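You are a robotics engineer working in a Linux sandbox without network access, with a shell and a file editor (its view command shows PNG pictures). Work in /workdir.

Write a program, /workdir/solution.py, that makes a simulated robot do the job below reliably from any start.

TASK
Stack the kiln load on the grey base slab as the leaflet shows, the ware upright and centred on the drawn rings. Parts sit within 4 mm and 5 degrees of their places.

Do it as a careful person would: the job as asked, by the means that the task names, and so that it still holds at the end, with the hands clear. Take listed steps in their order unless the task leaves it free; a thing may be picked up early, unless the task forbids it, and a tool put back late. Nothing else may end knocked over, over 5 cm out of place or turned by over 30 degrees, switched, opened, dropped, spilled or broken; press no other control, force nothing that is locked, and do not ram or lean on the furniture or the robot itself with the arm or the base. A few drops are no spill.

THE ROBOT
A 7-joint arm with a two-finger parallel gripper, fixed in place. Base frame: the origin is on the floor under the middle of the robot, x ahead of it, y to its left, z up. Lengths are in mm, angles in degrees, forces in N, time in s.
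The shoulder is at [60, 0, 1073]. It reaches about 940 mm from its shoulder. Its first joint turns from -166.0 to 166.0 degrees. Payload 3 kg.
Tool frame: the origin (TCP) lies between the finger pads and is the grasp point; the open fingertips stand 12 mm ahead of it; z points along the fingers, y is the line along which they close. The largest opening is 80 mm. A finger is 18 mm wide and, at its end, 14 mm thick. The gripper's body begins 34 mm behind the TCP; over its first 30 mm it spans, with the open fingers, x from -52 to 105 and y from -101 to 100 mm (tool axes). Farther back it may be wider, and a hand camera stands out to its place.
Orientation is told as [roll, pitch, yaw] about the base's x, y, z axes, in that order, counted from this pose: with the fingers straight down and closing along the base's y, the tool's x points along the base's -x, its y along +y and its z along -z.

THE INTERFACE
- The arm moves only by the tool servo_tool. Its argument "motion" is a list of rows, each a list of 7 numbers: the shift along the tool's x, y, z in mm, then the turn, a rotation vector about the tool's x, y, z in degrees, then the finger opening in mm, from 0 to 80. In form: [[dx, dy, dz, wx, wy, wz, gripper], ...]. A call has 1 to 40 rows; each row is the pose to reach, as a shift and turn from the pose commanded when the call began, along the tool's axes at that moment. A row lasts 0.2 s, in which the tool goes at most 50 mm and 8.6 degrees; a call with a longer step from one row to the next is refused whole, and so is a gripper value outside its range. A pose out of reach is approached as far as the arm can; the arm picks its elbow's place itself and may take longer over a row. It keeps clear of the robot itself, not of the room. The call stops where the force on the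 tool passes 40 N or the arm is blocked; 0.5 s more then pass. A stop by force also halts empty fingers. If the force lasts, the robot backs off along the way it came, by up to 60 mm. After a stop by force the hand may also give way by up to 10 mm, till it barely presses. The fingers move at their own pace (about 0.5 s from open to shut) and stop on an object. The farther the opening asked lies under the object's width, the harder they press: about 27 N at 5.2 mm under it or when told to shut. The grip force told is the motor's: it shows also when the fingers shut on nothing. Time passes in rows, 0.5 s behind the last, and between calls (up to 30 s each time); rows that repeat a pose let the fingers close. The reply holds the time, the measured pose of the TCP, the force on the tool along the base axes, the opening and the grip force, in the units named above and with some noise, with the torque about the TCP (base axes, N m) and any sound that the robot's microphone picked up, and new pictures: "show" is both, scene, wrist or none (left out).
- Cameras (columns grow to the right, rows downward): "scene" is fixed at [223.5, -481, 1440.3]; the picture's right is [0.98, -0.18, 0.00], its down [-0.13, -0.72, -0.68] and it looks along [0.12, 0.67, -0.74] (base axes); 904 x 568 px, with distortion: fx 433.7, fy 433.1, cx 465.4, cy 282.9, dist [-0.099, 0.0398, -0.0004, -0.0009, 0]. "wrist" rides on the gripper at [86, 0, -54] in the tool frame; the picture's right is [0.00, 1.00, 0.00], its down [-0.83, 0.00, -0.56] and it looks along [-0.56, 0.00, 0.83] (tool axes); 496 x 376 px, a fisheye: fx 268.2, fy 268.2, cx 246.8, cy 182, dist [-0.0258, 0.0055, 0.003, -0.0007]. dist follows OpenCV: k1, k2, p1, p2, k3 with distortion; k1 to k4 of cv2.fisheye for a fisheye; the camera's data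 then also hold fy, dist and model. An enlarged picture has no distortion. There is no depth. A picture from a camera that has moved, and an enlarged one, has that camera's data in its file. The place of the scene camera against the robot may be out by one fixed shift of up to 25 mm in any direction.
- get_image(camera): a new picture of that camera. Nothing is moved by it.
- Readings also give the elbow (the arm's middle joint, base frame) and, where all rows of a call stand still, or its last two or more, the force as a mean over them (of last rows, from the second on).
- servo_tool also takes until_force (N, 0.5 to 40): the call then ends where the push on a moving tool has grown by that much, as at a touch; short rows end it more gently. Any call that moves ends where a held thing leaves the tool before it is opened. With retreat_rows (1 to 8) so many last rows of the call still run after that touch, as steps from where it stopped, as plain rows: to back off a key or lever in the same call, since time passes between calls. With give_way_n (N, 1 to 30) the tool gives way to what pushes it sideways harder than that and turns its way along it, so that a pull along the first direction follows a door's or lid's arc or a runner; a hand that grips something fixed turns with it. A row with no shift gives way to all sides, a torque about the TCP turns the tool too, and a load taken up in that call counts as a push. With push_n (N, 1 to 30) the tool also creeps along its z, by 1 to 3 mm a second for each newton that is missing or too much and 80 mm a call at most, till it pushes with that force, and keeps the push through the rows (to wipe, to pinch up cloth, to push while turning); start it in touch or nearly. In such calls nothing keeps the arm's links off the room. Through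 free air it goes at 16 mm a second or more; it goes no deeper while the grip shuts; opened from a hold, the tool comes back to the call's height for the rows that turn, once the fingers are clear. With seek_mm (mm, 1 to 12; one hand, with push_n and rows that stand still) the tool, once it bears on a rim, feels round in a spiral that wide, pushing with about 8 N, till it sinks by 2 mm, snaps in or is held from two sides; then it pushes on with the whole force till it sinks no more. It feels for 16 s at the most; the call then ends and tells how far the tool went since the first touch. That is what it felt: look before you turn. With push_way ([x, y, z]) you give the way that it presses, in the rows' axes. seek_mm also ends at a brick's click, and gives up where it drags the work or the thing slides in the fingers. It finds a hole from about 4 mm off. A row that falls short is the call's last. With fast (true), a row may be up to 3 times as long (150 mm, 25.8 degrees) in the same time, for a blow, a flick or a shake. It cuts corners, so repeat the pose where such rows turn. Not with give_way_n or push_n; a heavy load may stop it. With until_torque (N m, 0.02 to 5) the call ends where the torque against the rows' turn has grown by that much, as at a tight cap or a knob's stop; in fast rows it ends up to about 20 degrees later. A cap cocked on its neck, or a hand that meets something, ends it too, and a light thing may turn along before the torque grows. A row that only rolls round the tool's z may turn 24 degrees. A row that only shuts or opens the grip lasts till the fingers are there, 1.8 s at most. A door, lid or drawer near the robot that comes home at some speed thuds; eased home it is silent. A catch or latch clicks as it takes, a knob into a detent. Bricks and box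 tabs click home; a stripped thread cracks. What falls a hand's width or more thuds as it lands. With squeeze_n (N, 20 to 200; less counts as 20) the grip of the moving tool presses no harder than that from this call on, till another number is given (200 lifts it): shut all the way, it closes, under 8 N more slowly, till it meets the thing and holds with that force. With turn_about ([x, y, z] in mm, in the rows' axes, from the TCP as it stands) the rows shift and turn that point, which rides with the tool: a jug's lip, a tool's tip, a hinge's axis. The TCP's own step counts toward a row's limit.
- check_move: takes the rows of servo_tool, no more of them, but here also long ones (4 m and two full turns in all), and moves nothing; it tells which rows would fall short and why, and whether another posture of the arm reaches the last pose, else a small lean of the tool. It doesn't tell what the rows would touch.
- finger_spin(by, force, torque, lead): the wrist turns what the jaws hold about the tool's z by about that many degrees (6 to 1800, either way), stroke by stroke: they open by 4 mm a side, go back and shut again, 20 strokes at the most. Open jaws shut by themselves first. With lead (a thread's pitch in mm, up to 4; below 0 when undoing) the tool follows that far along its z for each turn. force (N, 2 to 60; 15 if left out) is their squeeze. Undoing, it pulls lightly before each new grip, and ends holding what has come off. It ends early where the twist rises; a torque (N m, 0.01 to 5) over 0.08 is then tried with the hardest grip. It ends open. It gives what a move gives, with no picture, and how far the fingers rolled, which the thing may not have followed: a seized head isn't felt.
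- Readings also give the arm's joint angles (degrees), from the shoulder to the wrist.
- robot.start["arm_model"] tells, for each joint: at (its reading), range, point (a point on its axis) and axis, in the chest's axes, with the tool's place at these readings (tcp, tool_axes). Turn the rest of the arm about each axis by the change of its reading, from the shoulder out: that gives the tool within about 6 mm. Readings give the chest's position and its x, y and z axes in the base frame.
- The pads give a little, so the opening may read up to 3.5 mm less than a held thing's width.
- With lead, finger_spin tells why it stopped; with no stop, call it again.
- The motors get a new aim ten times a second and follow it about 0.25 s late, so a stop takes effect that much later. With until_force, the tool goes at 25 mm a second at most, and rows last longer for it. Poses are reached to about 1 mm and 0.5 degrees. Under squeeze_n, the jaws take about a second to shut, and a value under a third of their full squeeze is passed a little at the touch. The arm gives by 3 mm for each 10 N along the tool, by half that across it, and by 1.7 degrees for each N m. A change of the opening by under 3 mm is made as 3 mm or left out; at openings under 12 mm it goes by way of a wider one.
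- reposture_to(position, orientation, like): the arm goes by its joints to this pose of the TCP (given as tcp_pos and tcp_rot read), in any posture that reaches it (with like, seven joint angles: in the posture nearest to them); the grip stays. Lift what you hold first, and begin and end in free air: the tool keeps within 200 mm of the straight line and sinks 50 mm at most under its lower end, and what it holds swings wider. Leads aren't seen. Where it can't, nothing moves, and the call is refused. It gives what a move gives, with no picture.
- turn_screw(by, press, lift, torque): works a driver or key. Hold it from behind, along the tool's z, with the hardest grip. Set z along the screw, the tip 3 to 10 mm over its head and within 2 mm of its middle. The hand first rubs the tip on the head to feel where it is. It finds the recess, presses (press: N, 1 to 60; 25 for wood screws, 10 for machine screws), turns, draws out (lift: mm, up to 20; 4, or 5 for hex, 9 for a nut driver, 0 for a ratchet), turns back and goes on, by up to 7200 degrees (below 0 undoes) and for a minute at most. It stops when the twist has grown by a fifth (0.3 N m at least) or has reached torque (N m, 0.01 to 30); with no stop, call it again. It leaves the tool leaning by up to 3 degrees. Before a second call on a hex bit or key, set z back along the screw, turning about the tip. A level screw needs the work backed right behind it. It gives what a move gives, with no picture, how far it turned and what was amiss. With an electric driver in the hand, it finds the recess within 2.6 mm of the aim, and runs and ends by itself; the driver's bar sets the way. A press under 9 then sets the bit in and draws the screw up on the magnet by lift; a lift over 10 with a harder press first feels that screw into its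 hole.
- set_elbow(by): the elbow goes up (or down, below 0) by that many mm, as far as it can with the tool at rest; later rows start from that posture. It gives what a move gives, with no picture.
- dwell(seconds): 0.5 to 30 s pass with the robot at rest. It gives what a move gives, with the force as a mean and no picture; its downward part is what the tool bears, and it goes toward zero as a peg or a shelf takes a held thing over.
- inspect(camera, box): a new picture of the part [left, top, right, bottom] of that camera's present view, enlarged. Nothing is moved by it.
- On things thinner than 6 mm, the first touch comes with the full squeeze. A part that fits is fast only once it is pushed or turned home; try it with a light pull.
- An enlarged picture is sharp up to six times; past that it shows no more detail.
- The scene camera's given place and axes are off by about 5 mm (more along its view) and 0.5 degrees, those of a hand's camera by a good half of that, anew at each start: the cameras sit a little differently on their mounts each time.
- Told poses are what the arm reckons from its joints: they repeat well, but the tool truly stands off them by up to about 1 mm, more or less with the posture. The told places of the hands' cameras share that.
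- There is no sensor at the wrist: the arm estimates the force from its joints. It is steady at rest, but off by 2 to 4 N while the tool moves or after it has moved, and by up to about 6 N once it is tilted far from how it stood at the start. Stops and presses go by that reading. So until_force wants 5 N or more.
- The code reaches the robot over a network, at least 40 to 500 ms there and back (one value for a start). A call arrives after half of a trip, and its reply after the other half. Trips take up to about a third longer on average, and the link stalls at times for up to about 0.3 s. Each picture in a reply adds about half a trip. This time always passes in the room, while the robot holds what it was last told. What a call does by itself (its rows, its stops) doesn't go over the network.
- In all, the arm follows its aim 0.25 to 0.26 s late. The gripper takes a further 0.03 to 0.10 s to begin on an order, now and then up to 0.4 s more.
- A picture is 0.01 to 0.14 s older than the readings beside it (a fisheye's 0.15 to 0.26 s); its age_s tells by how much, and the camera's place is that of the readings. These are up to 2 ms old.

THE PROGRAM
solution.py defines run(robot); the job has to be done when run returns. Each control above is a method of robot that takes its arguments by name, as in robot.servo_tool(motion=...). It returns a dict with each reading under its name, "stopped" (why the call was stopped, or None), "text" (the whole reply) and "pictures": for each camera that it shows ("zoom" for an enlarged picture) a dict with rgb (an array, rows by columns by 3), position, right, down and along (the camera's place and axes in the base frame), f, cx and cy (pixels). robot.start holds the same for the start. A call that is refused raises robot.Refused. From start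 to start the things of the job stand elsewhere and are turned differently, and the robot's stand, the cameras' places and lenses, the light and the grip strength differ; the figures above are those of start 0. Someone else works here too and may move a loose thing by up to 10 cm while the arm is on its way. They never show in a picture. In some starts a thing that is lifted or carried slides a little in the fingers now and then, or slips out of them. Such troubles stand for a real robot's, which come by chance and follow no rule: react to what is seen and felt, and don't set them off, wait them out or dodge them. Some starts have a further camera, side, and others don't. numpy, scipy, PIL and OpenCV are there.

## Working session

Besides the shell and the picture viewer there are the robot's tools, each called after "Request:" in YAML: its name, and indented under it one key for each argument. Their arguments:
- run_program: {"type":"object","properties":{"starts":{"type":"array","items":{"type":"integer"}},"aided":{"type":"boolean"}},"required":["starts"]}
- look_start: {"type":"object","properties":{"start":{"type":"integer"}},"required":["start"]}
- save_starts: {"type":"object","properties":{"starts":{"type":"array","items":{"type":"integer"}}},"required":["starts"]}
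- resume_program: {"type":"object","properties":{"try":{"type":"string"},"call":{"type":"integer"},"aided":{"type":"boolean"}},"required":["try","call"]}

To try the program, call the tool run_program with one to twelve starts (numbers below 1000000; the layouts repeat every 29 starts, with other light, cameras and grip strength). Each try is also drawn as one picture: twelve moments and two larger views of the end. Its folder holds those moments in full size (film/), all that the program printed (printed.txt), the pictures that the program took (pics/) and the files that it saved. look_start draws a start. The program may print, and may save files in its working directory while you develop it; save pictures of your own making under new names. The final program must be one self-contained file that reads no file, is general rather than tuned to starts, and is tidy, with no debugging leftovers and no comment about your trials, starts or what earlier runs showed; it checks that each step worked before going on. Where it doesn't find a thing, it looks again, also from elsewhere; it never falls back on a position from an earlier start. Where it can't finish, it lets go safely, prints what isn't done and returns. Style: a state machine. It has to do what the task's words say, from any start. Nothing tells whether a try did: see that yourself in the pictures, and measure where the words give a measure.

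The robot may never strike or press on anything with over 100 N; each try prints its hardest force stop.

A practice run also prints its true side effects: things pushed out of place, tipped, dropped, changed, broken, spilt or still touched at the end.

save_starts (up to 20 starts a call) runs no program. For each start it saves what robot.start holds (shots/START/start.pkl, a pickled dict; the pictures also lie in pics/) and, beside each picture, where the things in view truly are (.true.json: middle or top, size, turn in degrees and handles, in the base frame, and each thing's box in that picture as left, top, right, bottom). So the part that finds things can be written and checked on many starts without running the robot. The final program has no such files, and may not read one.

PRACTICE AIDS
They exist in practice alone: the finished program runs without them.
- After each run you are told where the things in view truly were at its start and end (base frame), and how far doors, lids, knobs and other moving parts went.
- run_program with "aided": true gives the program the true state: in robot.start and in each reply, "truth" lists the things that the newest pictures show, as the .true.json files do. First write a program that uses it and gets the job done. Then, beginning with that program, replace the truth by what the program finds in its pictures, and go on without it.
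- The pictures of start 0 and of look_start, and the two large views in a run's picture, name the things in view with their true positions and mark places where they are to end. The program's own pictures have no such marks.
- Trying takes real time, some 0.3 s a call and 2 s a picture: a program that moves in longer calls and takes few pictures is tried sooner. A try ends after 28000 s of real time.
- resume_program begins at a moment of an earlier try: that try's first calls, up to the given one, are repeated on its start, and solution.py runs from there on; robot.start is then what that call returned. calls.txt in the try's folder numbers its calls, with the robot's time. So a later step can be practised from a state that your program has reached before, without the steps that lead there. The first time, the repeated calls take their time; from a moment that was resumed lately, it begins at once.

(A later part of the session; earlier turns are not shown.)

```bash
cd /workdir; cat src/e_arm.py src/f_room.py src/g_planning.py
```

```text
# ---------------------------------------------------------------- the arm

SHOULDER = np.array([60.0, 0.0, 1073.0])
UPPER_ARM, FOREARM, WRIST_OFFSET, HAND_LENGTH = 326.6, 392.8, 88.0, 207.0
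LONGEST_STRETCH = 716.0
FINGERS_DOWN = turn(y=180)
SOFT_GRIP, FULL_GRIP, TOUCH = 20, 200, 7
SLOW = 10


class Trouble(Exception):
    """A step did not go as planned."""


def posture(tools):
    """For tool poses, with the arm in one plane: the wrist's distance from the shoulder,
    the plane's roll from the vertical, the bend of the wrist and the twist of the last joint."""
    x, y, z = (tools[..., :3, k] for k in range(3))
    hub = tools[..., :3, 3] - HAND_LENGTH * z - SHOULDER
    offset = unit(hub - (hub * z).sum(-1, keepdims=True) * z)
    wrist = hub - WRIST_OFFSET * offset
    stretch = norm(wrist, axis=-1)
    droop = np.arccos(np.clip((stretch ** 2 + FOREARM ** 2 - UPPER_ARM ** 2) / (2 * stretch * FOREARM), -1, 1))
    bend = np.degrees(np.arctan2((wrist * offset).sum(-1), (wrist * z).sum(-1)) - droop) - 12.1
    twist = np.degrees(np.arctan2((offset * y).sum(-1), -(offset * x).sum(-1)))
    return stretch, angle(np.cross(hub, z), np.cross(UP, hub)), bend, wrap(twist + 45) - 45


def strain(tools):
    """A cost of awkward postures, infinite for poses out of reach."""
    stretch, roll, bend, twist = posture(tools)
    cost = (np.maximum(stretch - 690, 0) / 8 + np.maximum(-bend, 0) / 12 + np.maximum(roll - 20, 0) / 15
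            + np.maximum(np.abs(twist + 45) - 125, 0) / 15)
    possible = (stretch < LONGEST_STRETCH) & (stretch > 215) & (np.abs(twist + 45) < 155) & (roll < 100) & (bend > -27)
    return np.where(possible, cost, np.inf)


def bearing(point):
    return np.degrees(np.arctan2(point[1] - SHOULDER[1], point[0] - SHOULDER[0]))


def straight(start, end, step=45.0, turn_step=8.0):
    """Poses along a straight line after its start; the hand turns the way that its last joint allows."""
    leans, twists = [], []
    for pose in (start, end):
        leans.append(swing(-UP, pose[:3, 2]))
        neutral = bearing(pose[:3, 3]) - posture(pose)[3]
        twists.append(neutral + wrap(heading(turn(*-leans[-1]) @ pose @ FINGERS_DOWN) - neutral))
    way, lean, twist = end[:3, 3] - start[:3, 3], leans[1] - leans[0], twists[1] - twists[0]
    count = int(max(norm(way) / step, (np.hypot(norm(lean), twist) * 1.05) / turn_step)) + 1
    return [shift(*(start[:3, 3] + share * way)) @ turn(*(leans[0] + share * lean))
            @ turn(z=twists[0] + share * twist) @ FINGERS_DOWN for share in np.arange(1, count + 1) / count]


def within_reach(pose):
    """The pose, drawn toward the shoulder as far as the arm needs."""
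    for _ in range(3):
        excess = posture(pose)[0] - LONGEST_STRETCH
        if excess > 0:
            pose = shift(*unit((SHOULDER - pose[:3, 3]) * [1, 1, 0]) * (excess + 0.2)) @ pose
    return pose


def backed_off(tools, distance):
    """The tools, raised as steeply as an open hand can leave what stands between its fingers."""
    closing = tools[..., :3, 1]
    moved = tools.copy()
    moved[..., :3, 3] += distance * unit(UP - closing * closing[..., 2:])
    return moved


class Arm:
    """The robot's controls in terms of poses in the base frame."""

    def __init__(self, robot):
        self.robot = robot
        self.lens = robot.start["pictures"]["wrist"]
        self.mount, self.grey = CAMERA_MOUNT, np.zeros(2)
        self.opening = 80.0
        self.heard_fall = False
        self.note(robot.start)

    def note(self, reply):
        self.reply = reply
        self.gap = reply["finger_gap"]
        self.heard_fall |= "thud" in reply["text"]
        self.pose = shift(*reply["tcp_pos"])
        self.pose[:3, :3] = Rotation.from_euler("xyz", reply["tcp_rot"], degrees=True).as_matrix()
        self.pose = self.pose @ FINGERS_DOWN

    def path(self, poses, step, turn_step=8.4):
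        return [pose for a, b in zip([self.pose] + poses, poses) for pose in straight(a, b, step, turn_step)]

    def rows(self, poses):
        steps = inv(self.pose) @ np.array(poses)
        return np.c_[steps[:, :3, 3], turn_vector(steps), np.full(len(steps), self.opening)].tolist()

    def follow(self, poses, step=49, **options):
        """Go through the poses. Tells why the arm stopped short, or None."""
        while poses:
            poses = self.path(poses, step)
            turned = np.maximum.accumulate(norm(turn_vector(inv(self.pose) @ np.array(poses[:40])), axis=1))
            count = int((turned < 170).sum())
            self.note(self.robot.servo_tool(motion=self.rows(poses[:count]), **options))
            if self.reply["stopped"] or difference(self.pose, poses[count - 1])[0] > 12:
                return self.reply["stopped"] or "out of reach"
            poses = poses[count:]
        return None

    def go(self, poses, step=49, **options):
        """Go through the poses and come to rest at the last."""
        why = self.follow(poses + poses[-1:], step, **options)
        if why:
            raise Trouble(f"the arm stopped short ({why})")

    def settle(self, pose):
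        """Take out what error the last move has left."""
        for _ in range(3):
            if max(difference(self.pose, pose)) > 0.5:
                self.go([pose], SLOW)

    def back_off(self, distance):
        self.go([within_reach(backed_off(self.pose, distance))], SLOW)

    def ease_to(self, pose):
        """Go to the pose, ever more slowly, but stop at a touch. Tells whether there was one."""
        left = [difference(self.pose, pose)[0]]
        while left[-1] > 0:
            left.append(left[-1] - np.clip(left[-1] / 4, 1, 4))
        way = unit(self.pose[:3, 3] - pose[:3, 3])
        return bool(self.follow([shift(*way * max(each, 0)) @ pose for each in left[1:]] + [pose], until_force=TOUCH))

    def set_fingers(self, opening, **options):
        self.opening = float(np.clip(opening, 0, 80))
        self.follow([self.pose] * 2, **options)

    def can_reach(self, poses):
        return "every row is in reach" in self.robot.check_move(motion=self.rows(self.path(poses, 200, 40)))["text"]

    def raise_elbow(self):
        """Undo the sideways drift of the elbow; the tool stays where it is."""
        if abs(self.reply["joint angles"][2]) > 35:
            self.note(self.robot.set_elbow(by=200))

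    def view(self, picture):
        return View(picture, self.pose, self.gap, self.mount, self.grey)

    def wide_view(self):
        return self.view(self.robot.get_image(camera="wrist")["pictures"]["wrist"])

    def close_view(self, points, margin):
        """An enlarged picture round the points."""
        camera = self.pose @ self.mount
        size = np.array(self.lens["rgb"].shape[1::-1])
        pixels = project(self.lens, camera, np.atleast_2d(points))
        low, high = pixels.min(0), pixels.max(0)
        half = (high - low).max() / 2 + margin * self.lens["f"] / norm(np.atleast_2d(points).mean(0) - camera[:3, 3])
        half = np.clip(half, 42, size[1] / 2 - 1)
        middle = np.clip((low + high) / 2, half, size - half)
        box = [round(value) for value in (*(middle - half), *(middle + half))]
        return self.view(self.robot.inspect(camera="wrist", box=box)["pictures"]["zoom"])


# ---------------------------------------------------------------- clearance

# All in the frame of the slab, which is fixed to the board.
BOARD_TOP, BENCH_TOP = -22.0, -34.0
BOARD = Block([-420, -210, BENCH_TOP], [420, 120, BOARD_TOP])
BENCH = Block([-1000, -260, BENCH_TOP - 40], [420, 500, BENCH_TOP])
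LEAFLET_ZONE = Block([-340, 0, 0], [300, 200, 350], shift(0, 125, BENCH_TOP) @ turn(x=-19))
AISLE_ZONE = Block([-900, -800, -300], [-150, -380, 220])
UNSEEN_ZONE = Block([-560, -270, BENCH_TOP], [450, 130, BOARD_TOP + 100])
AMPLE = 22


class Room:
    """The bench and the things on it."""

    def __init__(self, slab, things=(), all_seen=False):
        self.slab, self.things, self.all_seen = slab, list(things), all_seen

    def floors(self, without=()):
        """The surfaces that things can stand on."""
        return ([block.at(self.slab) for block in (BOARD, BENCH, *SLAB.blocks)]
                + [thing.blocks[0] for thing in self.things if thing.shape is SHELF and thing not in without])

    def ware(self, without=()):
        return [thing for thing in self.things if thing.shape is not SHELF and thing not in without]

    def screens(self, without=()):
        """The blocks that can hide something from the camera."""
        return ([block for thing in self.ware(without) for block in thing.blocks]
                + [Block(1 - floor.half, floor.half - 1, floor.pose) for floor in self.floors(without)])

    def clearance(self, tools, blocks, skin, without, floor_factor):
        """For each tool pose, how near a body that rides on the tool comes to an obstacle.

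        A gap to a floor counts floor_factor times."""
        zones = (LEAFLET_ZONE, AISLE_ZONE) if self.all_seen else (LEAFLET_ZONE, AISLE_ZONE, UNSEEN_ZONE)
        walls = [(floor, floor_factor) for floor in self.floors(without)] + [(zone.at(self.slab), 1) for zone in zones]
        points = np.vstack([apply(self.slab, circle(x, y, PEG_HEIGHT, 6, 6)[0]) for x, y in PEGS.values()]
                           + [apply(thing.pose, thing.shape.skin) for thing in self.ware(without)])
        gaps = np.full(len(tools), 40.0)
        for first in range(0, len(tools), 40):
            batch, gap = tools[first:first + 40], gaps[first:first + 40]
            moved = apply(batch, skin)
            low, high = moved.min((0, 1)) - 40, moved.max((0, 1)) + 40
            for wall, factor in walls:
                if wall.distance((low + high) / 2) < norm(high - low) / 2:
                    np.minimum(gap, wall.distance(moved).min(1) * factor, out=gap)
            near = apply(inv(batch), points[((points > low) & (points < high)).all(1)])
            for block in blocks:
                np.minimum(gap, block.distance(near).min(1, initial=40), out=gap)
        return gaps

    def hand_clearance(self, tools, opening, without=(), floor_factor=1):
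        return self.clearance(tools, *hand(round(opening)), without, floor_factor)

    def load_clearance(self, tools, thing, grip):
        blocks = [block.at(grip) for block in thing.shape.blocks]
        return self.clearance(tools, blocks, apply(grip, thing.shape.skin), (thing,), 1)

    def route(self, start, end, opening, thing=None, grip=None):
        """The lowest way up, across and down from one tool pose to another that keeps well clear."""
        def gaps(tools):
            gap = self.hand_clearance(tools, opening, (thing,))
            return np.minimum(gap, self.load_clearance(tools, thing, grip)) if thing else gap

        needed = gaps(np.array([start, end])) - 2
        for height in (-np.inf, *(min(start[2, 3], end[2, 3]) + np.arange(20, 400, 20))):
            corners = [start] + [shift(z=max(height - pose[2, 3], 0)) @ pose for pose in (start, end)] + [end]
            across = np.array([within_reach(pose) for pose in straight(*corners[1:3], 15, 5)])
            travel = norm(across[:, None, :3, 3] - np.array([start, end])[:, :3, 3], axis=2)
            if (gaps(across) >= np.minimum((needed + 0.5 * travel).min(1), AMPLE)).all():
                legs = [straight(a, b) + [b] for a, b in zip(corners, corners[1:]) if not np.allclose(a, b)]
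                return [within_reach(pose) for leg in legs for pose in leg][:-2] + [end]
        raise Trouble("there is no clear way")

    def viewpoint(self, target, distance, opening, yaw=0.0, lean=10.0):
        """The free tool pose nearest to the wish that has the target in the middle of the picture."""
        options = grid(np.arange(-180, 180, 15), np.arange(-10, 41, 10), distance + np.array([0, 40, 80, 160]))
        tools = np.array([shift(*target) @ turn(z=heading(self.slab) + 90 + a) @ turn(y=b) @ FINGERS_DOWN
                          @ shift(*-spot(CAMERA_MOUNT, UP * far)) for a, b, far in options])
        cost = (strain(tools) + np.abs(wrap(options[:, 0] - yaw)) / 20 + np.abs(options[:, 1] - lean) / 12
                + (options[:, 2] - distance) / 40)
        for tool in tools[np.argsort(cost)[:np.isfinite(cost).sum()]]:
            if self.hand_clearance(tool[None], opening)[0] > AMPLE:
                return tool
        raise Trouble("there is no place to look from")


# ---------------------------------------------------------------- choosing grips

HOVER = 70
DEAR, DEAREST, REGRIP_COST = 9, 25, 3
LEANS = (0, 8, 15, 22, 30, 38, 45, 60, 75, 90, 105, 120, 135, 150)


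@dataclass
class Move:
    """How a thing is to be taken to a goal."""
    thing: Thing
    goal: np.ndarray
    grip: np.ndarray  # the thing's pose in the frame of the tool
    width: float
    cost: float
    fit_error: np.ndarray = None  # from the pose that a picture gives for the held thing to its known pose
    mishaps: int = 0

    @property
    def opening(self):
        return self.width + self.thing.shape.finger_room

    @property
    def pick(self):
        return self.thing.pose @ inv(self.grip)

    @property
    def place(self):
        return self.goal @ inv(self.grip)


def posture_cost(tools):
    slope = angle(tools[:, :3, 2], -UP)
    return np.maximum(strain(tools), strain(backed_off(tools, HOVER))) + np.where(slope < 95, slope / 30, np.inf)


def access_cost(room, thing, tools, opening):
    """For each tool pose, the cost of coming down to it with an open hand; infinite where it cannot."""
    cost = posture_cost(tools)
    gaps = np.full(len(tools), 14.0)
    for distance in (0, 12, 25, 45, HOVER):
        open_ = np.isfinite(cost) & (gaps > 3)
        if open_.any():
            gap = room.hand_clearance(backed_off(tools[open_], distance), opening, (thing,), floor_factor=4)
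            gaps[open_] = np.minimum(gaps[open_], gap)
    return cost + np.where(gaps > 3, (14 - gaps) ** 2 / 16, np.inf)


def twist_between(a, b):
    return np.abs(posture(a)[3] - posture(b)[3])


@functools.cache
def grip_families(shape):
    """Sets of grips that differ only in their azimuth, as (cost, width, tool poses in the part's frame)."""
    families = []
    for (rank, (touch, depth, width)), lean, side in itertools.product(enumerate(shape.holds), LEANS, (1, -1)):
        tools = np.array([shift(*touch) @ turn(z=a) @ turn(y=side * lean) @ FINGERS_DOWN @ shift(z=-depth)
                          for a in shape.azimuths])
        skin = apply(inv(tools[0]), shape.skin)
        if (lean or side > 0) and min(block.distance(skin).min() for block in HAND_BODY + HAND_REST) > 2:
            cost = lean / 40 + rank / 2 + norm(touch[:2]) / 12 + (4 if width < 20 else 0)
            families.append((cost, width, tools))
    return families


def direct_moves(room, thing, goal):
    """Moves whose grip serves both to pick the thing up and to set it down at the goal, the cheapest first."""
    def least_cost(family):
        cost, _, tools = family
        return cost + sum(posture_cost(pose @ tools).min() for pose in (thing.pose, goal))

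    ready = []
    for family in sorted(grip_families(thing.shape), key=least_cost):
        while ready and ready[0].cost <= least_cost(family):
            yield ready.pop(0)
        if least_cost(family) > DEAREST:
            return
        cost, width, tools = family
        picks, places, opening = thing.pose @ tools, goal @ tools, width + thing.shape.finger_room
        pick_cost = cost + access_cost(room, thing, picks, opening)
        if pick_cost.min() < DEAREST:
            totals = pick_cost[:, None] + access_cost(room, thing, places, opening - 4)
            totals += twist_between(picks[:, None], places) / 120
            if thing.shape.has_front:
                totals[~np.eye(len(tools), dtype=bool)] = np.inf
            for pick in np.argsort(totals.min(1))[:12:3]:
                place = totals[pick].argmin()
                ready.append(Move(thing, places[place] @ inv(tools[pick]), inv(tools[pick]), width, totals[pick, place]))
            ready = sorted((move for move in ready if move.cost < DEAREST), key=lambda move: move.cost)
    yield from ready


def replan_place(room, move, tool):
    """Turn the goal about its axis to suit a grip that has changed. Tells whether the hand fits there."""
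    spins = (0,) if move.thing.shape.has_front else range(0, 360, 5)
    goals = move.goal @ np.array([turn(z=spin) for spin in spins])
    places = goals @ inv(move.grip)
    cost = access_cost(room, move.thing, places, move.opening - 4) + twist_between(tool, places) / 120
    cost[1:] += 1
    if np.isfinite(cost.min()):
        move.goal = goals[cost.argmin()]
    return np.isfinite(cost.min())


def parking_places(room, thing, away_from=SHOULDER):
    """Free resting poses on the board: upright ones, then lying ones; the handiest first."""
    spots = apply(room.slab, grid(np.arange(-360, 361, 30), (-165, -140, -115), [BOARD_TOP]))
    spots = spots[np.argsort(np.abs(norm(spots[:, :2] - SHOULDER[:2], axis=1) - 480) + norm(spots - thing.middle, axis=1) / 4)]
    others = np.vstack([apply(room.slab, SLAB.skin)] + [apply(each.pose, each.shape.skin) for each in room.things
                                                         if each is not thing])
    space = np.minimum(norm(spots[:, None, :2] - others[:, :2], axis=2).min(1), norm(spots - away_from, axis=1) / 2.5)
    spots = spots[space > min(space.max() - 5, 60)][:3]
    upright = [shift(*each) @ turn(z=heading(room.slab) + a) for each in spots
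               for a in ((0, 90, 180, 270) if thing.shape.has_front else (0,))]
    lying = [shift(*each + UP * thing.shape.radius) @ turn(z=heading(room.slab) + a) @ turn(y=90)
             @ shift(*-thing.shape.middle) for each in spots for a in (-90, 0, 180, 90)]
    return upright + (lying if tilt(thing.pose) > 60 else [])


def detours(room, thing, goal, later):
    """Moves to a place from which the thing can be taken to its goal with another grip, in the later room."""
    start = thing.pose
    for place in parking_places(room, thing):
        for move in itertools.islice(direct_moves(room, thing, place), 3):
            thing.pose = move.goal
            onward = next(direct_moves(later, thing, goal), None)
            thing.pose = start
            if not onward:
                break
            move.cost += onward.cost + REGRIP_COST
            yield move


# ---------------------------------------------------------------- progress

PLACED, TOLERATED = (2.8, 3.5), (3.9, 4.9)


class Load:
    """The leaflet's steps, held against what is in the room."""

    def __init__(self, room):
        self.room, self.steps = room, leaflet()

    def place(self, step):
        return self.room.slab @ step.place

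    def part(self, step):
        """The thing that is at the step's place, however well it sits there."""
        return next((thing for thing in self.room.things
                     if thing.kind == step.kind and difference(thing.pose, self.place(step))[0] < 22), None)

    def stacked(self):
        return list(filter(None, map(self.part, self.steps)))

    def loose(self, kind=None):
        stacked = self.stacked()
        return [thing for thing in self.room.things if thing not in stacked and kind in (None, thing.kind)]

    def missing(self):
        """The kinds of parts whose whereabouts are not known."""
        kinds = Counter(step.kind for step in self.steps) - Counter(thing.kind for thing in self.room.things)
        return list(kinds.elements())

    def closed_steps(self):
        """The steps whose parts lie under a shelf or carry another part."""
        begun = [step for step in self.steps if self.part(step)]
        top = max((self.steps.index(step) for step in begun if step.shape is SHELF), default=0)
        top += top > 0 and begun[-1].shape is not SHELF
        return self.steps[:top] + [under for step in begun for under in step.rests_on if self.part(under)]

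    def next_step(self):
        closed = self.closed_steps()
        return next((step for step in self.steps
                     if step not in closed and not self.done(step, PLACED if step.tries < 3 else TOLERATED)), None)

    def goal(self, step, slack=0.6):
        """The step's place, moved along with the parts that carry it but for some slack."""
        offsets = [self.part(under).pose[:2, 3] - self.place(under)[:2, 3] for under in step.rests_on
                   if self.part(under)]
        offset = np.mean(offsets or [np.zeros(2)], 0)
        return shift(*unit(offset) * max(norm(offset) - slack, 0)) @ self.place(step)

    def done(self, step, limits=TOLERATED):
        thing = self.part(step)
        return bool(thing) and all(np.less(difference(thing.pose, target, step.shape), limits).all()
                                   for target in (self.place(step), self.goal(step, 0)))

    def room_before(self, step, thing):
        """The room as it will be when this thing is wanted for this step."""
        turn_of = self.steps.index(step)
        to_come = {each.kind for each in self.steps[turn_of:]} - {step.kind}
        return Room(self.room.slab, [Thing(*each.kind, self.place(each)) for each in self.steps[:turn_of]]
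                    + [other for other in self.loose() if other is thing or other.kind in to_come], True)
```

```bash
cd /workdir; cat src/h_job.py
```

```text
# ---------------------------------------------------------------- the job

MOST_SETBACKS, MOST_CHOICES = 40, 70
ABOVE_SEAT = 34
# Pressing on a shelf can tip it or topple its props, so parts are let go this far above their seats.
LET_GO = 1.3
SWEEPS = ((-55, 350, 0), (30, 300, 40), (-150, 300, -40), (-40, 300, 120))


class Loader:
    """A state machine: each state is a method that returns the next one."""

    def __init__(self, robot):
        self.arm = Arm(robot)
        self.room = self.load = self.step = self.move = self.view = None
        self.holding = self.reviewed = self.searched = False
        self.suspected = []  # places at which to look for missing things
        self.cornered = []  # (step, thing) for things that the stack will make hard to get at
        self.bad_picks = []
        self.setbacks = self.choices = 0

    def run(self):
        state = self.find_slab
        while state:
            try:
                state = state()
            except (Trouble, self.arm.robot.Refused) as trouble:
                print(f"{state.__name__}: {trouble}")
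                self.setbacks += 1
                state = self.recover if self.setbacks < MOST_SETBACKS else self.give_up

    # ---- states: getting to know the bench

    def find_slab(self):
        arm = self.arm
        near = sorted((15, 40, 65), key=lambda side: abs(side - bearing(arm.pose[:3, 3])))
        for radius, side in itertools.product((460, 400), (*near, -10)):
            tool = shift(*SHOULDER) @ turn(z=side) @ shift(radius, 0, 20) @ FINGERS_DOWN
            arm.go([tool])
            view = arm.close_view(spot(tool @ CAMERA_MOUNT, UP * 430), 230)
            for shape, pose in find_plates(view, np.arange(700, 831, 10)):
                if shape is SLAB:
                    self.room = Room(pose)
                    return self.measure_slab
        print("The base slab is not to be seen.")
        return self.give_up

    def measure_slab(self):
        """Find the slab's pose, the camera's mount and the colour of the light."""
        room, arm = self.room, self.arm
        views = [self.look_at(room.slab[:3, 3], distance, 125, yaw, lean)
                 for yaw, lean, distance in ((-60, 10, 260), (60, 20, 240), (150, 20, 240), (0, 0, 270))]
        result = calibrate(views, room.slab)
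        if result is None:
            raise Trouble("the slab does not show clearly")
        room.slab, arm.mount = result
        top = apply(room.slab, grid(np.arange(-90, 91, 15), np.arange(-70, 71, 14), [0]))
        arm.grey = np.median(np.vstack([sample(view.colours, view.project(top[view.sees(top)]))
                                        for view in views]), 0)[1:]
        self.load = Load(room)
        return self.search

    def search(self):
        """Look for whatever is missing: where it is suspected, and all along the bench."""
        room = self.room
        room.all_seen = False
        self.look_closer()
        for y, distance, yaw in SWEEPS:
            if self.load.missing():
                way = 1 if spot(inv(room.slab), self.arm.pose[:3, 3])[0] < 0 else -1
                views = [self.look_at(spot(room.slab, [x, y, 0]), distance, 0.56 * distance, yaw)
                         for x in np.linspace(-380, 340, 5)[::way]]
                self.suspected += self.take_stock(views, CERTAIN)
                self.look_closer()
        room.all_seen = self.searched = True
        self.cornered = list(self.find_cornered())
        return self.choose

    # ---- states: one part after the other

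    def choose(self):
        """Take the first step that is not done, and a thing and a move for it."""
        step = self.step = self.load.next_step()
        self.move = None
        if self.arm.heard_fall or not self.reviewed and (step is None or step.shape is SHELF):
            return self.review
        if step is None:
            return self.finish
        self.move = self.early_move() or self.plan(step) or self.clearing_move(step)
        self.choices += 1
        if self.move and self.choices < MOST_CHOICES:
            return self.approach
        if self.load.missing() and not self.searched:
            return self.search
        print(f"There is no way to bring the {step.name} to its place.")
        return self.give_up

    def review(self):
        """Measure all that is open to view on the stack."""
        load = self.load
        self.arm.heard_fall = False
        closed = [load.part(step) for step in load.closed_steps()]
        things = [thing for thing in load.stacked() if thing not in closed]
        if things:
            middle = spot(self.room.slab, UP * 15 + UP * min(thing.pose[2, 3] - self.room.slab[2, 3] for thing in things))
            self.expect([self.look_at(middle, 270, 125, yaw, 15) for yaw in (-50, 50)], things)
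        self.reviewed = True
        return self.choose

    def approach(self):
        arm, move = self.arm, self.move
        planned = move.pick
        arm.opening = move.opening
        self.travel(backed_off(planned, HOVER))
        arm.raise_elbow()
        self.view = arm.wide_view()
        self.expect([self.view], [move.thing])
        distance, degrees = difference(planned, move.pick)
        if distance > 4 or degrees > 6 or self.load.next_step() is not self.step:
            return self.choose
        return self.grip

    def grip(self):
        arm, move, thing = self.arm, self.move, self.move.thing
        arm.go([backed_off(move.pick, 38)], 2 * SLOW)
        arm.go([move.pick], until_force=TOUCH)
        self.expect([arm.wide_view()], [thing], [self.view])
        arm.settle(move.pick)
        self.holding = True
        arm.set_fingers(0, squeeze_n=SOFT_GRIP)
        if not thing.shape.fragile:
            arm.set_fingers(0, squeeze_n=FULL_GRIP)
        error = inv(arm.pose) @ move.pick
        move.grip = shift(error[0, 3], 0, error[2, 3]) @ turn(y=turn_vector(error)[1]) @ move.grip
        self.check_hold()
        seen = self.held_pose()
        distance, degrees = difference(seen, move.grip, thing.shape)
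        if distance > 3.5 or degrees > 6:
            move.grip = seen
        move.fit_error = inv(seen) @ move.grip
        arm.go([within_reach(shift(z=25) @ arm.pose)], SLOW)
        return self.carry

    def carry(self):
        """Bring the thing over its goal, and see how it sits in the fingers."""
        arm, move = self.arm, self.move
        self.check_hold()
        if not replan_place(self.room, move, arm.pose):
            return self.park
        self.travel(backed_off(move.place, ABOVE_SEAT))
        arm.go([backed_off(move.place, move.thing.shape.lead_in + 6)], SLOW)
        self.check_hold()
        seen = self.held_pose() @ move.fit_error
        distance, degrees = difference(seen, move.grip, move.thing.shape)
        if distance > 1.1 or degrees > 2.2:
            move.grip = seen
        if distance > 3 or degrees > 4:
            raise Trouble(f"the {move.thing.shape.name} has slid in the fingers")
        return self.set_down

    def set_down(self):
        arm, move, thing = self.arm, self.move, self.move.thing
        arm.settle(backed_off(move.place, thing.shape.lead_in))
        touched = arm.ease_to(backed_off(move.place, LET_GO))
        self.check_hold()
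        height = arm.pose[2, 3] - move.place[2, 3]
        if touched and height > 5:
            move.goal = shift(*turn(z=120 * move.mishaps)[:3, 0] * 1.5) @ move.goal
            raise Trouble(f"the {thing.shape.name} stops {height:.0f} mm above its seat")
        thing.pose = move.goal
        self.release()
        return self.check

    def check(self):
        """See where the thing has come to stand."""
        if self.load.part(self.step) is self.move.thing:
            self.step.tries += 1
        self.expect([self.arm.wide_view()], [self.move.thing])
        return self.choose

    # ---- states: trouble and the end

    def recover(self):
        arm, move = self.arm, self.move
        if self.load is None:
            return self.find_slab
        if self.holding and self.grip_is_sound() and move.fit_error is not None:
            move.mishaps += 1
            arm.go([within_reach(shift(z=20) @ arm.pose)], SLOW)
            return self.carry if move.mishaps < 4 else self.park if move.mishaps < 7 else self.put_down
        if self.holding:
            self.forget(move.thing, arm.pose[:3, 3], move.thing.middle)
            self.release()
        elif move:
            if arm.reply["stopped"]:
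                self.bad_picks.append(move.pick)
                self.suspected.append(move.thing.middle)
            if difference(arm.pose, move.pick)[0] < HOVER / 2:
                arm.back_off(HOVER)
        self.move = None
        return self.search

    def park(self):
        """Find a free place on the board for a thing that has to be gripped anew."""
        move = self.move
        move.mishaps = max(move.mishaps, 4)
        for move.goal in parking_places(self.room, move.thing):
            if replan_place(self.room, move, self.arm.pose):
                return self.carry
        return self.put_down

    def put_down(self):
        """Lay the thing on the board just as it hangs."""
        arm, thing = self.arm, self.move.thing
        place = parking_places(self.room, thing)[0][:3, 3]
        with contextlib.suppress(Trouble):
            self.travel(shift(*place + UP * 120 - arm.pose[:3, 3]) @ arm.pose)
        self.let_down()
        self.forget(thing, arm.pose[:3, 3])
        return self.search

    def give_up(self):
        with contextlib.suppress(Trouble, self.arm.robot.Refused):
            if self.holding:
                self.let_down()
        return self.finish

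    def finish(self):
        with contextlib.suppress(Trouble, self.arm.robot.Refused):
            if self.load:
                self.travel(self.room.viewpoint(spot(self.room.slab, [0, -40, 147]), 300, self.arm.opening))
        undone = [step for step in self.load.steps if not self.load.done(step)] if self.load else leaflet()
        print("Not done: " + ", ".join(step.name for step in undone) if undone else "The kiln load is stacked.")

    # ---- what is where

    def forget(self, thing, *places):
        if thing in self.room.things:
            self.room.things.remove(thing)
        self.suspected += places
        self.searched = False

    def look_closer(self):
        for _ in range(10):
            if not self.suspected:
                break
            place = np.array([*self.suspected[0][:2], self.room.slab[2, 3]])
            views = [self.look_at(place, 290, 150, yaw) for yaw in (-45, 45)]
            self.take_stock(views, CONFIRMED)
            self.suspected = [other for other in self.suspected
                              if self.load.missing() and norm(other[:2] - place[:2]) > 50]

    def take_stock(self, views, bar):
        """Drop the things that the views no longer show, and add those that they do.

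        Gives the places of the finds that stay under the bar."""
        room, load = self.room, self.load
        self.confirm(views, load.loose())
        for view in views:
            if (SHELF, "grey") in load.missing():
                for shape, pose in find_plates(view, room.slab[2, 3] + np.array([5, -11, 61, 147])):
                    if shape is SHELF and all(norm(thing.middle - pose[:3, 3]) > 50
                                              for thing in room.things if thing.shape is SHELF):
                        room.things.append(Thing(SHELF, "grey", settled(refine(SHELF, pose, views), room.floors())))
        cells = apply(room.slab, grid(np.arange(-600, 421, 6), np.arange(-260, 141, 6), [0]))
        for thorough in (False, True):
            wanted = [kind for kind in load.missing() if kind[0] is not SHELF]
            finds = list(find_loose(views, wanted, cells, room.floors(), room.screens(), thorough))
            sure = [thing for score, thing in finds if score > (bar if thorough else CERTAIN)]
            for thing in sure:
                thing.pose = settled(thing.pose, room.floors())
            room.things += sure
        return [thing.middle for _, thing in finds if thing not in sure]

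    def confirm(self, views, measured, earlier_views=(), needed=()):
        """Check the known things against the views, and measure some of them anew. Gives those that are gone."""
        room, gone = self.room, []
        closed = [self.load.part(step) for step in self.load.closed_steps()]
        for thing in list(room.things):
            screens, core = room.screens((thing,)), apply(thing.pose, thing.shape.core)
            clear = views if thing in needed else [view for view in views if view.shows_well(core, screens)]
            if clear and thing not in closed:
                score, pose = measure(thing, clear, earlier_views, screens, room.floors((thing,)))
                if score < (LIKELY if thing in needed else FAINT):
                    self.forget(thing, thing.middle)
                    gone.append(thing)
                elif thing in needed or thing in measured and score > CERTAIN:
                    thing.pose = pose
        return gone

    def expect(self, views, things, earlier_views=()):
        gone = self.confirm(views, (), earlier_views, things)
        if gone:
            raise Trouble(f"a {gone[0].shape.name} is not where it was")

    def held_pose(self):
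        """The held thing's pose in the frame of the tool, by a new picture."""
        move, thing, view = self.move, self.move.thing, self.arm.wide_view()
        screens, fits = self.room.screens((thing,)), []
        for x, z, swivel in ((0, 0, 0), (0, 6, 0), (0, 3, 12), (0, 3, -12), (0, 13, 0), (6, 3, 0), (-6, 3, 0),
                             (0, 3, 26), (0, 3, -26), (0, 3, 42), (0, 3, -42)):
            guess = view.tool @ nudged(move.grip, np.array([x, 0, z, 0, swivel, 0]), np.zeros(3))
            pose = refine(thing.shape, guess, [view], (4, 2.5, 1.5, 0.8), IN_FINGERS, view.tool, screens)
            fits.append((match(thing.shape, thing.colour, pose, [view], screens) + (0 if fits else 0.05), pose))
        score, pose = max(fits, key=lambda fit: fit[0])
        if score < FAINT:
            raise Trouble(f"the {thing.shape.name} does not show in the fingers")
        return inv(view.tool) @ pose

    # ---- what to move

    def plan(self, step):
        """The cheapest way to bring a thing to the step's place, if need be with a change of grip."""
        room, goal = self.room, self.load.goal(step)
        things = self.load.loose(step.kind)
        on_stack = [thing for thing in things if norm(thing.middle[:2] - goal[:2, 3]) < 45]
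        things = list(filter(None, [self.load.part(step)])) or on_stack or things
        moves = [self.first_possible(heapq.merge(*(direct_moves(room, thing, goal) for thing in things),
                                                 key=lambda move: move.cost))]
        if moves[0] is None or moves[0].cost > DEAR:
            moves += [self.first_possible(detours(room, thing, goal, room)) for thing in things]
        return min(filter(None, moves), key=lambda move: move.cost, default=None)

    def find_cornered(self):
        load = self.load
        for thing in load.loose():
            step = [step for step in load.steps if step.kind == thing.kind][-1]
            if thing.shape is not SHELF and norm(thing.middle - self.room.slab[:3, 3]) < 300:
                move = next(direct_moves(load.room_before(step, thing), thing, load.place(step)), None)
                if move is None or move.cost > DEAR:
                    yield step, thing

    def early_move(self):
        """A move that takes a cornered thing to a better place while that is still easy."""
        for step, thing in self.cornered:
            if thing in self.load.loose():
                later = self.load.room_before(step, thing)
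                move = self.first_possible(detours(self.room, thing, self.load.place(step), later))
                if move and move.cost < DEAR + REGRIP_COST:
                    return move
        return None

    def clearing_move(self, step):
        """A move that takes away a loose thing that bars the step."""
        room, goal = self.room, self.load.goal(step)
        for thing, other in itertools.product(self.load.loose(step.kind), self.load.loose()):
            near = min(norm(other.middle - place) for place in (thing.middle, goal[:3, 3])) < 170
            if near and other is not thing and other.shape is not SHELF:
                cleared = Room(room.slab, [each for each in room.things if each is not other], True)
                if any(itertools.chain(direct_moves(cleared, thing, goal), detours(cleared, thing, goal, cleared))):
                    move = self.first_possible(move for place in parking_places(room, other, thing.middle)
                                               for move in direct_moves(room, other, place))
                    if move:
                        return move
        return None

    def first_possible(self, moves):
        for move in moves:
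            untried = all(np.greater(difference(move.pick, pick), (8, 25)).any() for pick in self.bad_picks)
            ends = [backed_off(move.pick, HOVER), move.pick, backed_off(move.place, HOVER), move.place]
            if untried and self.arm.can_reach(ends):
                return move
        return None

    # ---- moving

    def travel(self, tool):
        arm, move = self.arm, self.move
        load = (move.thing, move.grip) if self.holding else ()
        arm.go(self.room.route(arm.pose, tool, max(arm.gap, arm.opening), *load))

    def look_at(self, place, distance, margin, yaw, lean=10):
        self.arm.opening = 80
        self.travel(self.room.viewpoint(place, distance, 80, yaw, lean))
        self.arm.raise_elbow()
        return self.arm.close_view(place, margin)

    def grip_is_sound(self):
        return self.move.width * 0.45 < self.arm.gap < self.move.width + 6

    def check_hold(self):
        if not self.grip_is_sound():
            raise Trouble(f"the {self.move.thing.shape.name} is not in the fingers")

    def let_down(self):
        self.arm.follow([shift(z=-350) @ self.arm.pose], 3, until_force=TOUCH)
        self.release()

    def release(self):
        self.holding = self.reviewed = self.searched = False
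        self.cornered = [pair for pair in self.cornered if pair[1] is not self.move.thing]
        self.arm.set_fingers(self.move.opening - 4)
        self.arm.back_off(HOVER)


def run(robot):
    Loader(robot).run()
```

```bash
cd /workdir; cat dev/trace.py dev/off.py dev/sum.py dev/views.py dev/t1.py
```

```text
# ================= DEV ONLY
import pickle,time,os
np.set_printoptions(suppress=True,precision=1,linewidth=200)
LOG=[]; TXT=[]; JOB=[None]; T0=time.time(); C0=time.process_time()
def say(*a): TXT.append(' '.join(str(x) for x in a))
def rel(p):
    s=JOB[0].room.slab if JOB[0] and JOB[0].room else np.eye(4); q=inv(s)@p
    return f"{q[:3,3].round(1)} t{tilt(q):.1f} h{heading(q):.0f}"
_view=Arm.view
def view(self,picture):
    v=_view(self,picture); pic=dict(picture); pic['rgb']=cv2.imencode('.jpg',picture['rgb'],[1,96])[1]; j=JOB[0]
    LOG.append(dict(tag=STATE[0],pic=pic,tool=self.pose,gap=self.gap,mount=self.mount,grey=self.grey,slab=j.room.slab if j.room else None,
        things=[(t.shape.name,t.colour,t.pose) for t in j.room.things] if j.room else [],holding=j.holding,
        move=(j.room.things.index(j.move.thing) if j.move.thing in j.room.things else -1,j.move.grip,j.move.goal,j.move.fit_error) if j.move else None))
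    say('   view',len(LOG)-1); LASTV[0]=v; return v
Arm.view=view; STATE=['']; LASTV=[None]
_note=Arm.note; NCALL=[0]
def note(self,reply):
    _note(self,reply); NCALL[0]+=1
    if JOB[0]: say('   t%.1f'%reply['t'],rel(self.pose@FINGERS_DOWN),'gap',reply['finger_gap'],'gf',reply['finger_force'],'F',reply['wrist_force'],'q',np.round(reply['joint angles']).astype(int).tolist(),(reply["stopped"] or "")[:75].replace("the force on the tool ","").replace("stopped in ",""),[l for l in reply['text'].split('\n') if 'sound' in l or 'reach' in l or 'heard' in l])
Arm.note=note
_measure=measure
def measure(thing,views,earlier,screens,floors):
    sc,p=_measure(thing,views,earlier,screens,floors)
    if VERB[0]: d=difference(thing.pose,p,thing.shape); VERB[0].append(f"{thing.shape.name[:5]}{thing.colour[0]}={sc:.2f}({d[0]:.1f}/{d[1]:.0f})")
    return sc,p
VERB=[None]
def wrapstate(name):
    f=getattr(Loader,name)
    def g(self):
        JOB[0]=self; STATE[0]=name; say(name.upper(),self.step.name if self.step else '',f'[{time.time()-T0:.0f}s cpu {time.process_time()-C0:.0f}]')
        try: r=f(self)
        except Exception as e: say('   !!',repr(e)); raise
        if name=='choose' and self.move and self.step:
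            m=self.move; say('   plan',m.thing.shape.name,rel(m.thing.pose),'->',rel(m.goal),f'cost {m.cost:.1f} w{m.width} lean {angle(inv(m.grip)[:3,2],-UP):.0f}')
        if name=='search': say('   missing',[(s.name,c) for s,c in self.load.missing()],'cornered',[(s.name,rel(t.pose)) for s,t in self.cornered]); [say('     ',t.shape.name,t.colour,rel(t.pose)) for t in self.room.things]
        if name=='measure_slab': d=inv(CAMERA_MOUNT)@self.arm.mount; say('   slab',self.room.slab[:3,3],round(heading(self.room.slab),2),'mount',d[:3,3],turn_vector(d))
        if name=='check': t=self.move.thing; say('   placed',self.step.name,(inv(self.move.goal)@t.pose)[:3,3],'%.1f/%.1f'%difference(t.pose,self.load.place(self.step),t.shape))
        return r
    g.__name__=name; setattr(Loader,name,g)
for n in 'find_slab measure_slab search review choose approach grip carry set_down check recover park put_down give_up finish'.split():
    if hasattr(Loader,n): wrapstate(n)
_confirm=Loader.confirm
def confirm(self,*a,**k):
    VERB[0]=['   seen']
    r=_confirm(self,*a,**k); say(*VERB[0]); VERB[0]=None
    if r: say('   LOST',[(t.shape.name,t.colour,rel(t.pose)) for t in r])
    return r
Loader.confirm=confirm
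_fl=find_loose
def find_loose(views,wanted,cells,floors,screens,thorough):
    r=list(_fl(views,wanted,cells,floors,screens,thorough))
    if wanted: say('   found',thorough,[f"{t.shape.name[:5]}{t.colour[0]}={sc:.2f}"+(rel(t.pose) if sc<CERTAIN else '') for sc,t in r])
    return r
_held=Loader.held_pose
def held_pose(self):
    p=_held(self); m=self.move; g=p@m.fit_error if m.fit_error is not None else p
    v=LASTV[0]; sc=match(m.thing.shape,m.thing.colour,v.tool@p,[v],self.room.screens((m.thing,)))
    say('   inhand','first' if m.fit_error is None else 'later',f'{sc:.2f}','shift',g[:3,3]-m.grip[:3,3],'swing',swing(m.grip[:3,2],g[:3,2]),'spin',turn_vector(g@inv(m.grip))[2].round(1)); return p
Loader.held_pose=held_pose
def can_reach(self,poses):
    t=self.robot.check_move(motion=self.rows(self.path(poses, 200, 40)))["text"]; r="every row is in reach" in t
    if not r: say('   cannot reach',t[:260].replace('\n',' | '))
    return r
Arm.can_reach=can_reach
_run=run
def run(robot):
    try: _run(robot)
    finally:
        say(f'END {time.time()-T0:.0f}s cpu {time.process_time()-C0:.0f}')
        j=JOB[0]
        for s in j.load.steps if j.load else ():
            if j.load.part(s): say('  ',s.name,s.tries,(inv(j.load.place(s))@j.load.part(s).pose)[:3,3])
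        open('trace.txt','w').write('\n'.join(TXT)+'\n'); pickle.dump(LOG,open('log.pkl','wb'))
import glob,pickle,json,time,sys,os
for f in sorted(glob.glob('/workdir/src/*.py')): exec(compile(open(f).read(),f,'exec'))
np.set_printoptions(suppress=True,linewidth=170)
def load(st,run='008'):
    d=pickle.load(open(f'/workdir/runs/{run}_start{st}/log.pkl','rb'))
    for e in d['log']:
        if e['pic']['rgb'].ndim==1: e['pic']['rgb']=cv2.imdecode(e['pic']['rgb'],1)
    return d
def grey_of(d):
    if 'grey' not in d:
        pts=apply(d['slab'],grid(np.arange(-90,91,15),np.arange(-70,71,14),[0]))
        vs=[View(e['pic'],e['tool'],e['gap'],d['mount'],0) for e in d['log'] if e['tag']=='cal']
        d['grey']=np.median(np.vstack([sample(v.colours,v.project(pts[v.sees(pts)])) for v in vs]),0)[1:]
    return d['grey']
def mk(e,d):
    v=View(e['pic'],e['tool'],e['gap'],d['mount'],grey_of(d)); v.rgb=e['pic']['rgb']; v.tag=e['tag']; return v
def truth(st): return json.load(open(f'/workdir/shots/{st%29}/pics/000_scene.true.json'))['things']
S8=[29,30,31,33,35,41,43,45,48,51,24,55]
def overlay(v,items,gain=None):
    im=v.rgb[:,:,::-1].astype(float); im=np.clip(im*(gain if gain is not None else 120/im.mean()),0,255).astype(np.uint8).copy()
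    for shape,pose,*col in items:
        for u in v.trace(shape,pose)[1]: cv2.circle(im,(int(u[0]*16),int(u[1]*16)),10,col[0] if col else (0,0,255),-1,16,4)
    return im
SHN={s.name:s for s in (SHORT_PROP,TALL_PROP,POT,SAUCER,BEAKER,CONE_PACK,BOWL,SHELF)}
_logs={}
def entry(run,k):
    if run not in _logs: _logs[run]=pickle.load(open(f'/workdir/runs/{run}/log.pkl','rb'))
    e=_logs[run][k]; pic=dict(e['pic']); pic['rgb']=cv2.imdecode(pic['rgb'],1)
    room=Room(e['slab'],[Thing(SHN[n],c,p) for n,c,p in e['things']],True) if e['slab'] is not None else None
    v=View(pic,e['tool'],e['gap'],e['mount'],e['grey']); v.rgb=pic['rgb']; v.tag=e['tag']
    return e,v,room
def crop(v,items,size=370,screens=()):
    P=np.vstack([v.project(apply(p,s.skin)) for s,p,*c in items]); c=(P.min(0)+P.max(0))/2; h=np.ptp(P,axis=0).max()/2+14; k=size/(2*h)
    M=np.array([[k,0,size/2-k*c[0]],[0,k,size/2-k*c[1]]]); im=cv2.warpAffine(v.rgb[...,::-1],M,(size,size),flags=cv2.INTER_CUBIC)
    im=np.clip(im*(125/im.mean()),0,255).astype(np.uint8)
    for s,p,col in items:
        for u in v.trace(s,p,screens)[1]@M[:,:2].T+M[:,2]: cv2.circle(im,(int(u[0]*16),int(u[1]*16)),20,col,-1,16,4)
    return im
def sheet(ims,n=4,path='/workdir/pics/v.png'):
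    ims=list(ims)
    while len(ims)%n: ims.append(np.zeros_like(ims[0]))
    cv2.imwrite(path,np.vstack([np.hstack(ims[i:i+n]) for i in range(0,len(ims),n)]))
import sys,re,glob,numpy as np
for d in sys.argv[1:]:
    L=open(d+'/trace.txt').read().split('\n'); print('==',d,[l for l in L if l.startswith('END')])
    step=''; placed=[]; cr=0; low=[]; first=[]
    for n,l in enumerate(L,1):
        m=re.match(r'([A-Z_]+) (.*?) ?\[',l)
        if m: state,step=m.group(1),m.group(2)
        if 'cannot reach' in l:
            cr+=1
            if cr==1: print(n,l[:200])
        if l.startswith('   placed'):
            e=float(l.split()[-1].split('/')[0]); placed.append(e)
            if e>2: print(n,l)
        if '!!' in l or 'LOST' in l or 'heard' in l or 'passed its limit' in l or 'changed by' in l or 'blocked' in l or 'left the' in l: print(n,state,step,re.sub(r' q \[.*?\]','',l)[:190])
        if l.startswith('   plan'):
            c=float(re.search(r'cost ([\d.]+)',l).group(1))
            if c>6 or ' t0.0 ' not in l.split('->')[0]: print(n,l[:150])
        if 'inhand' in l:
            v=[float(x) for x in re.findall(r'-?\d+\.\d*',l)]
            if 'later' in l and (np.linalg.norm(v[1:4])>1.1 or np.linalg.norm(v[4:7])>2.2) or 'first' in l and (np.linalg.norm(v[1:4])>3 or np.linalg.norm(v[4:7])>5) or v[0]<1.35: print(n,step,l)
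        if l.startswith('   seen'):
            low+=[f'{n}:{x}' for x in l.split()[1:] if '=' in x and float(x.split('=')[1].split('(')[0])<1.4]
        if l.startswith('   found') and '] t' in l: print(n,l[:14],[x for x in l.split("', '") if '] t' in x])
        if l.startswith('   missing') and l.count('[]')<2: print(n,l[:300])
    print('placed',len(placed),'max',max(placed,default=0),'mean %.1f'%np.mean(placed or [0]),'cannot',cr,'low',low[:12])
import sys,pickle,cv2,numpy as np
d=sys.argv[1]; L=pickle.load(open(d+'/log.pkl','rb'))
ims=[]
for k in map(int,sys.argv[2:]):
    im=cv2.imdecode(L[k]['pic']['rgb'],1)[...,::-1].copy()
    im=cv2.resize(im,(496,376)) if im.shape[:2]!=(376,496) and im.shape[0]!=im.shape[1] else im
    c=np.zeros((376,496,3),np.uint8); s=min(376/im.shape[0],496/im.shape[1]); im=cv2.resize(im,None,fx=s,fy=s,interpolation=cv2.INTER_AREA); c[:im.shape[0],:im.shape[1]]=im[:376,:496]
    cv2.putText(c,f"{k} {L[k]['tag']}",(5,18),0,0.6,(0,255,255),2); ims.append(c)
while len(ims)%3: ims.append(np.zeros_like(ims[0]))
cv2.imwrite('/workdir/pics/v.png',np.vstack([np.hstack(ims[i:i+3]) for i in range(0,len(ims),3)]))
exec(open('/workdir/dev/off.py').read())
ims=[]
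for run,ks in (('019_start5',(76,78,79,81)),('019_start1',(34,36,42,43))):
  for k in ks:
    e,v,room=entry(run,k); th=room.things[e['move'][0]]; sc=room.screens((th,))
    if e['holding']:
        p0=v.tool@e['move'][1]; p=refine(th.shape,p0,[v],(4,2.5,1.5,0.8),IN_FINGERS,v.tool,sc)
    else:
        p0=th.pose; s,p=measure(th,[v],(),sc,room.floors((th,)))
    ims.append(crop(v,[(th.shape,p0,(0,255,0)),(th.shape,p,(0,0,255))],screens=sc))
sheet(ims)
```

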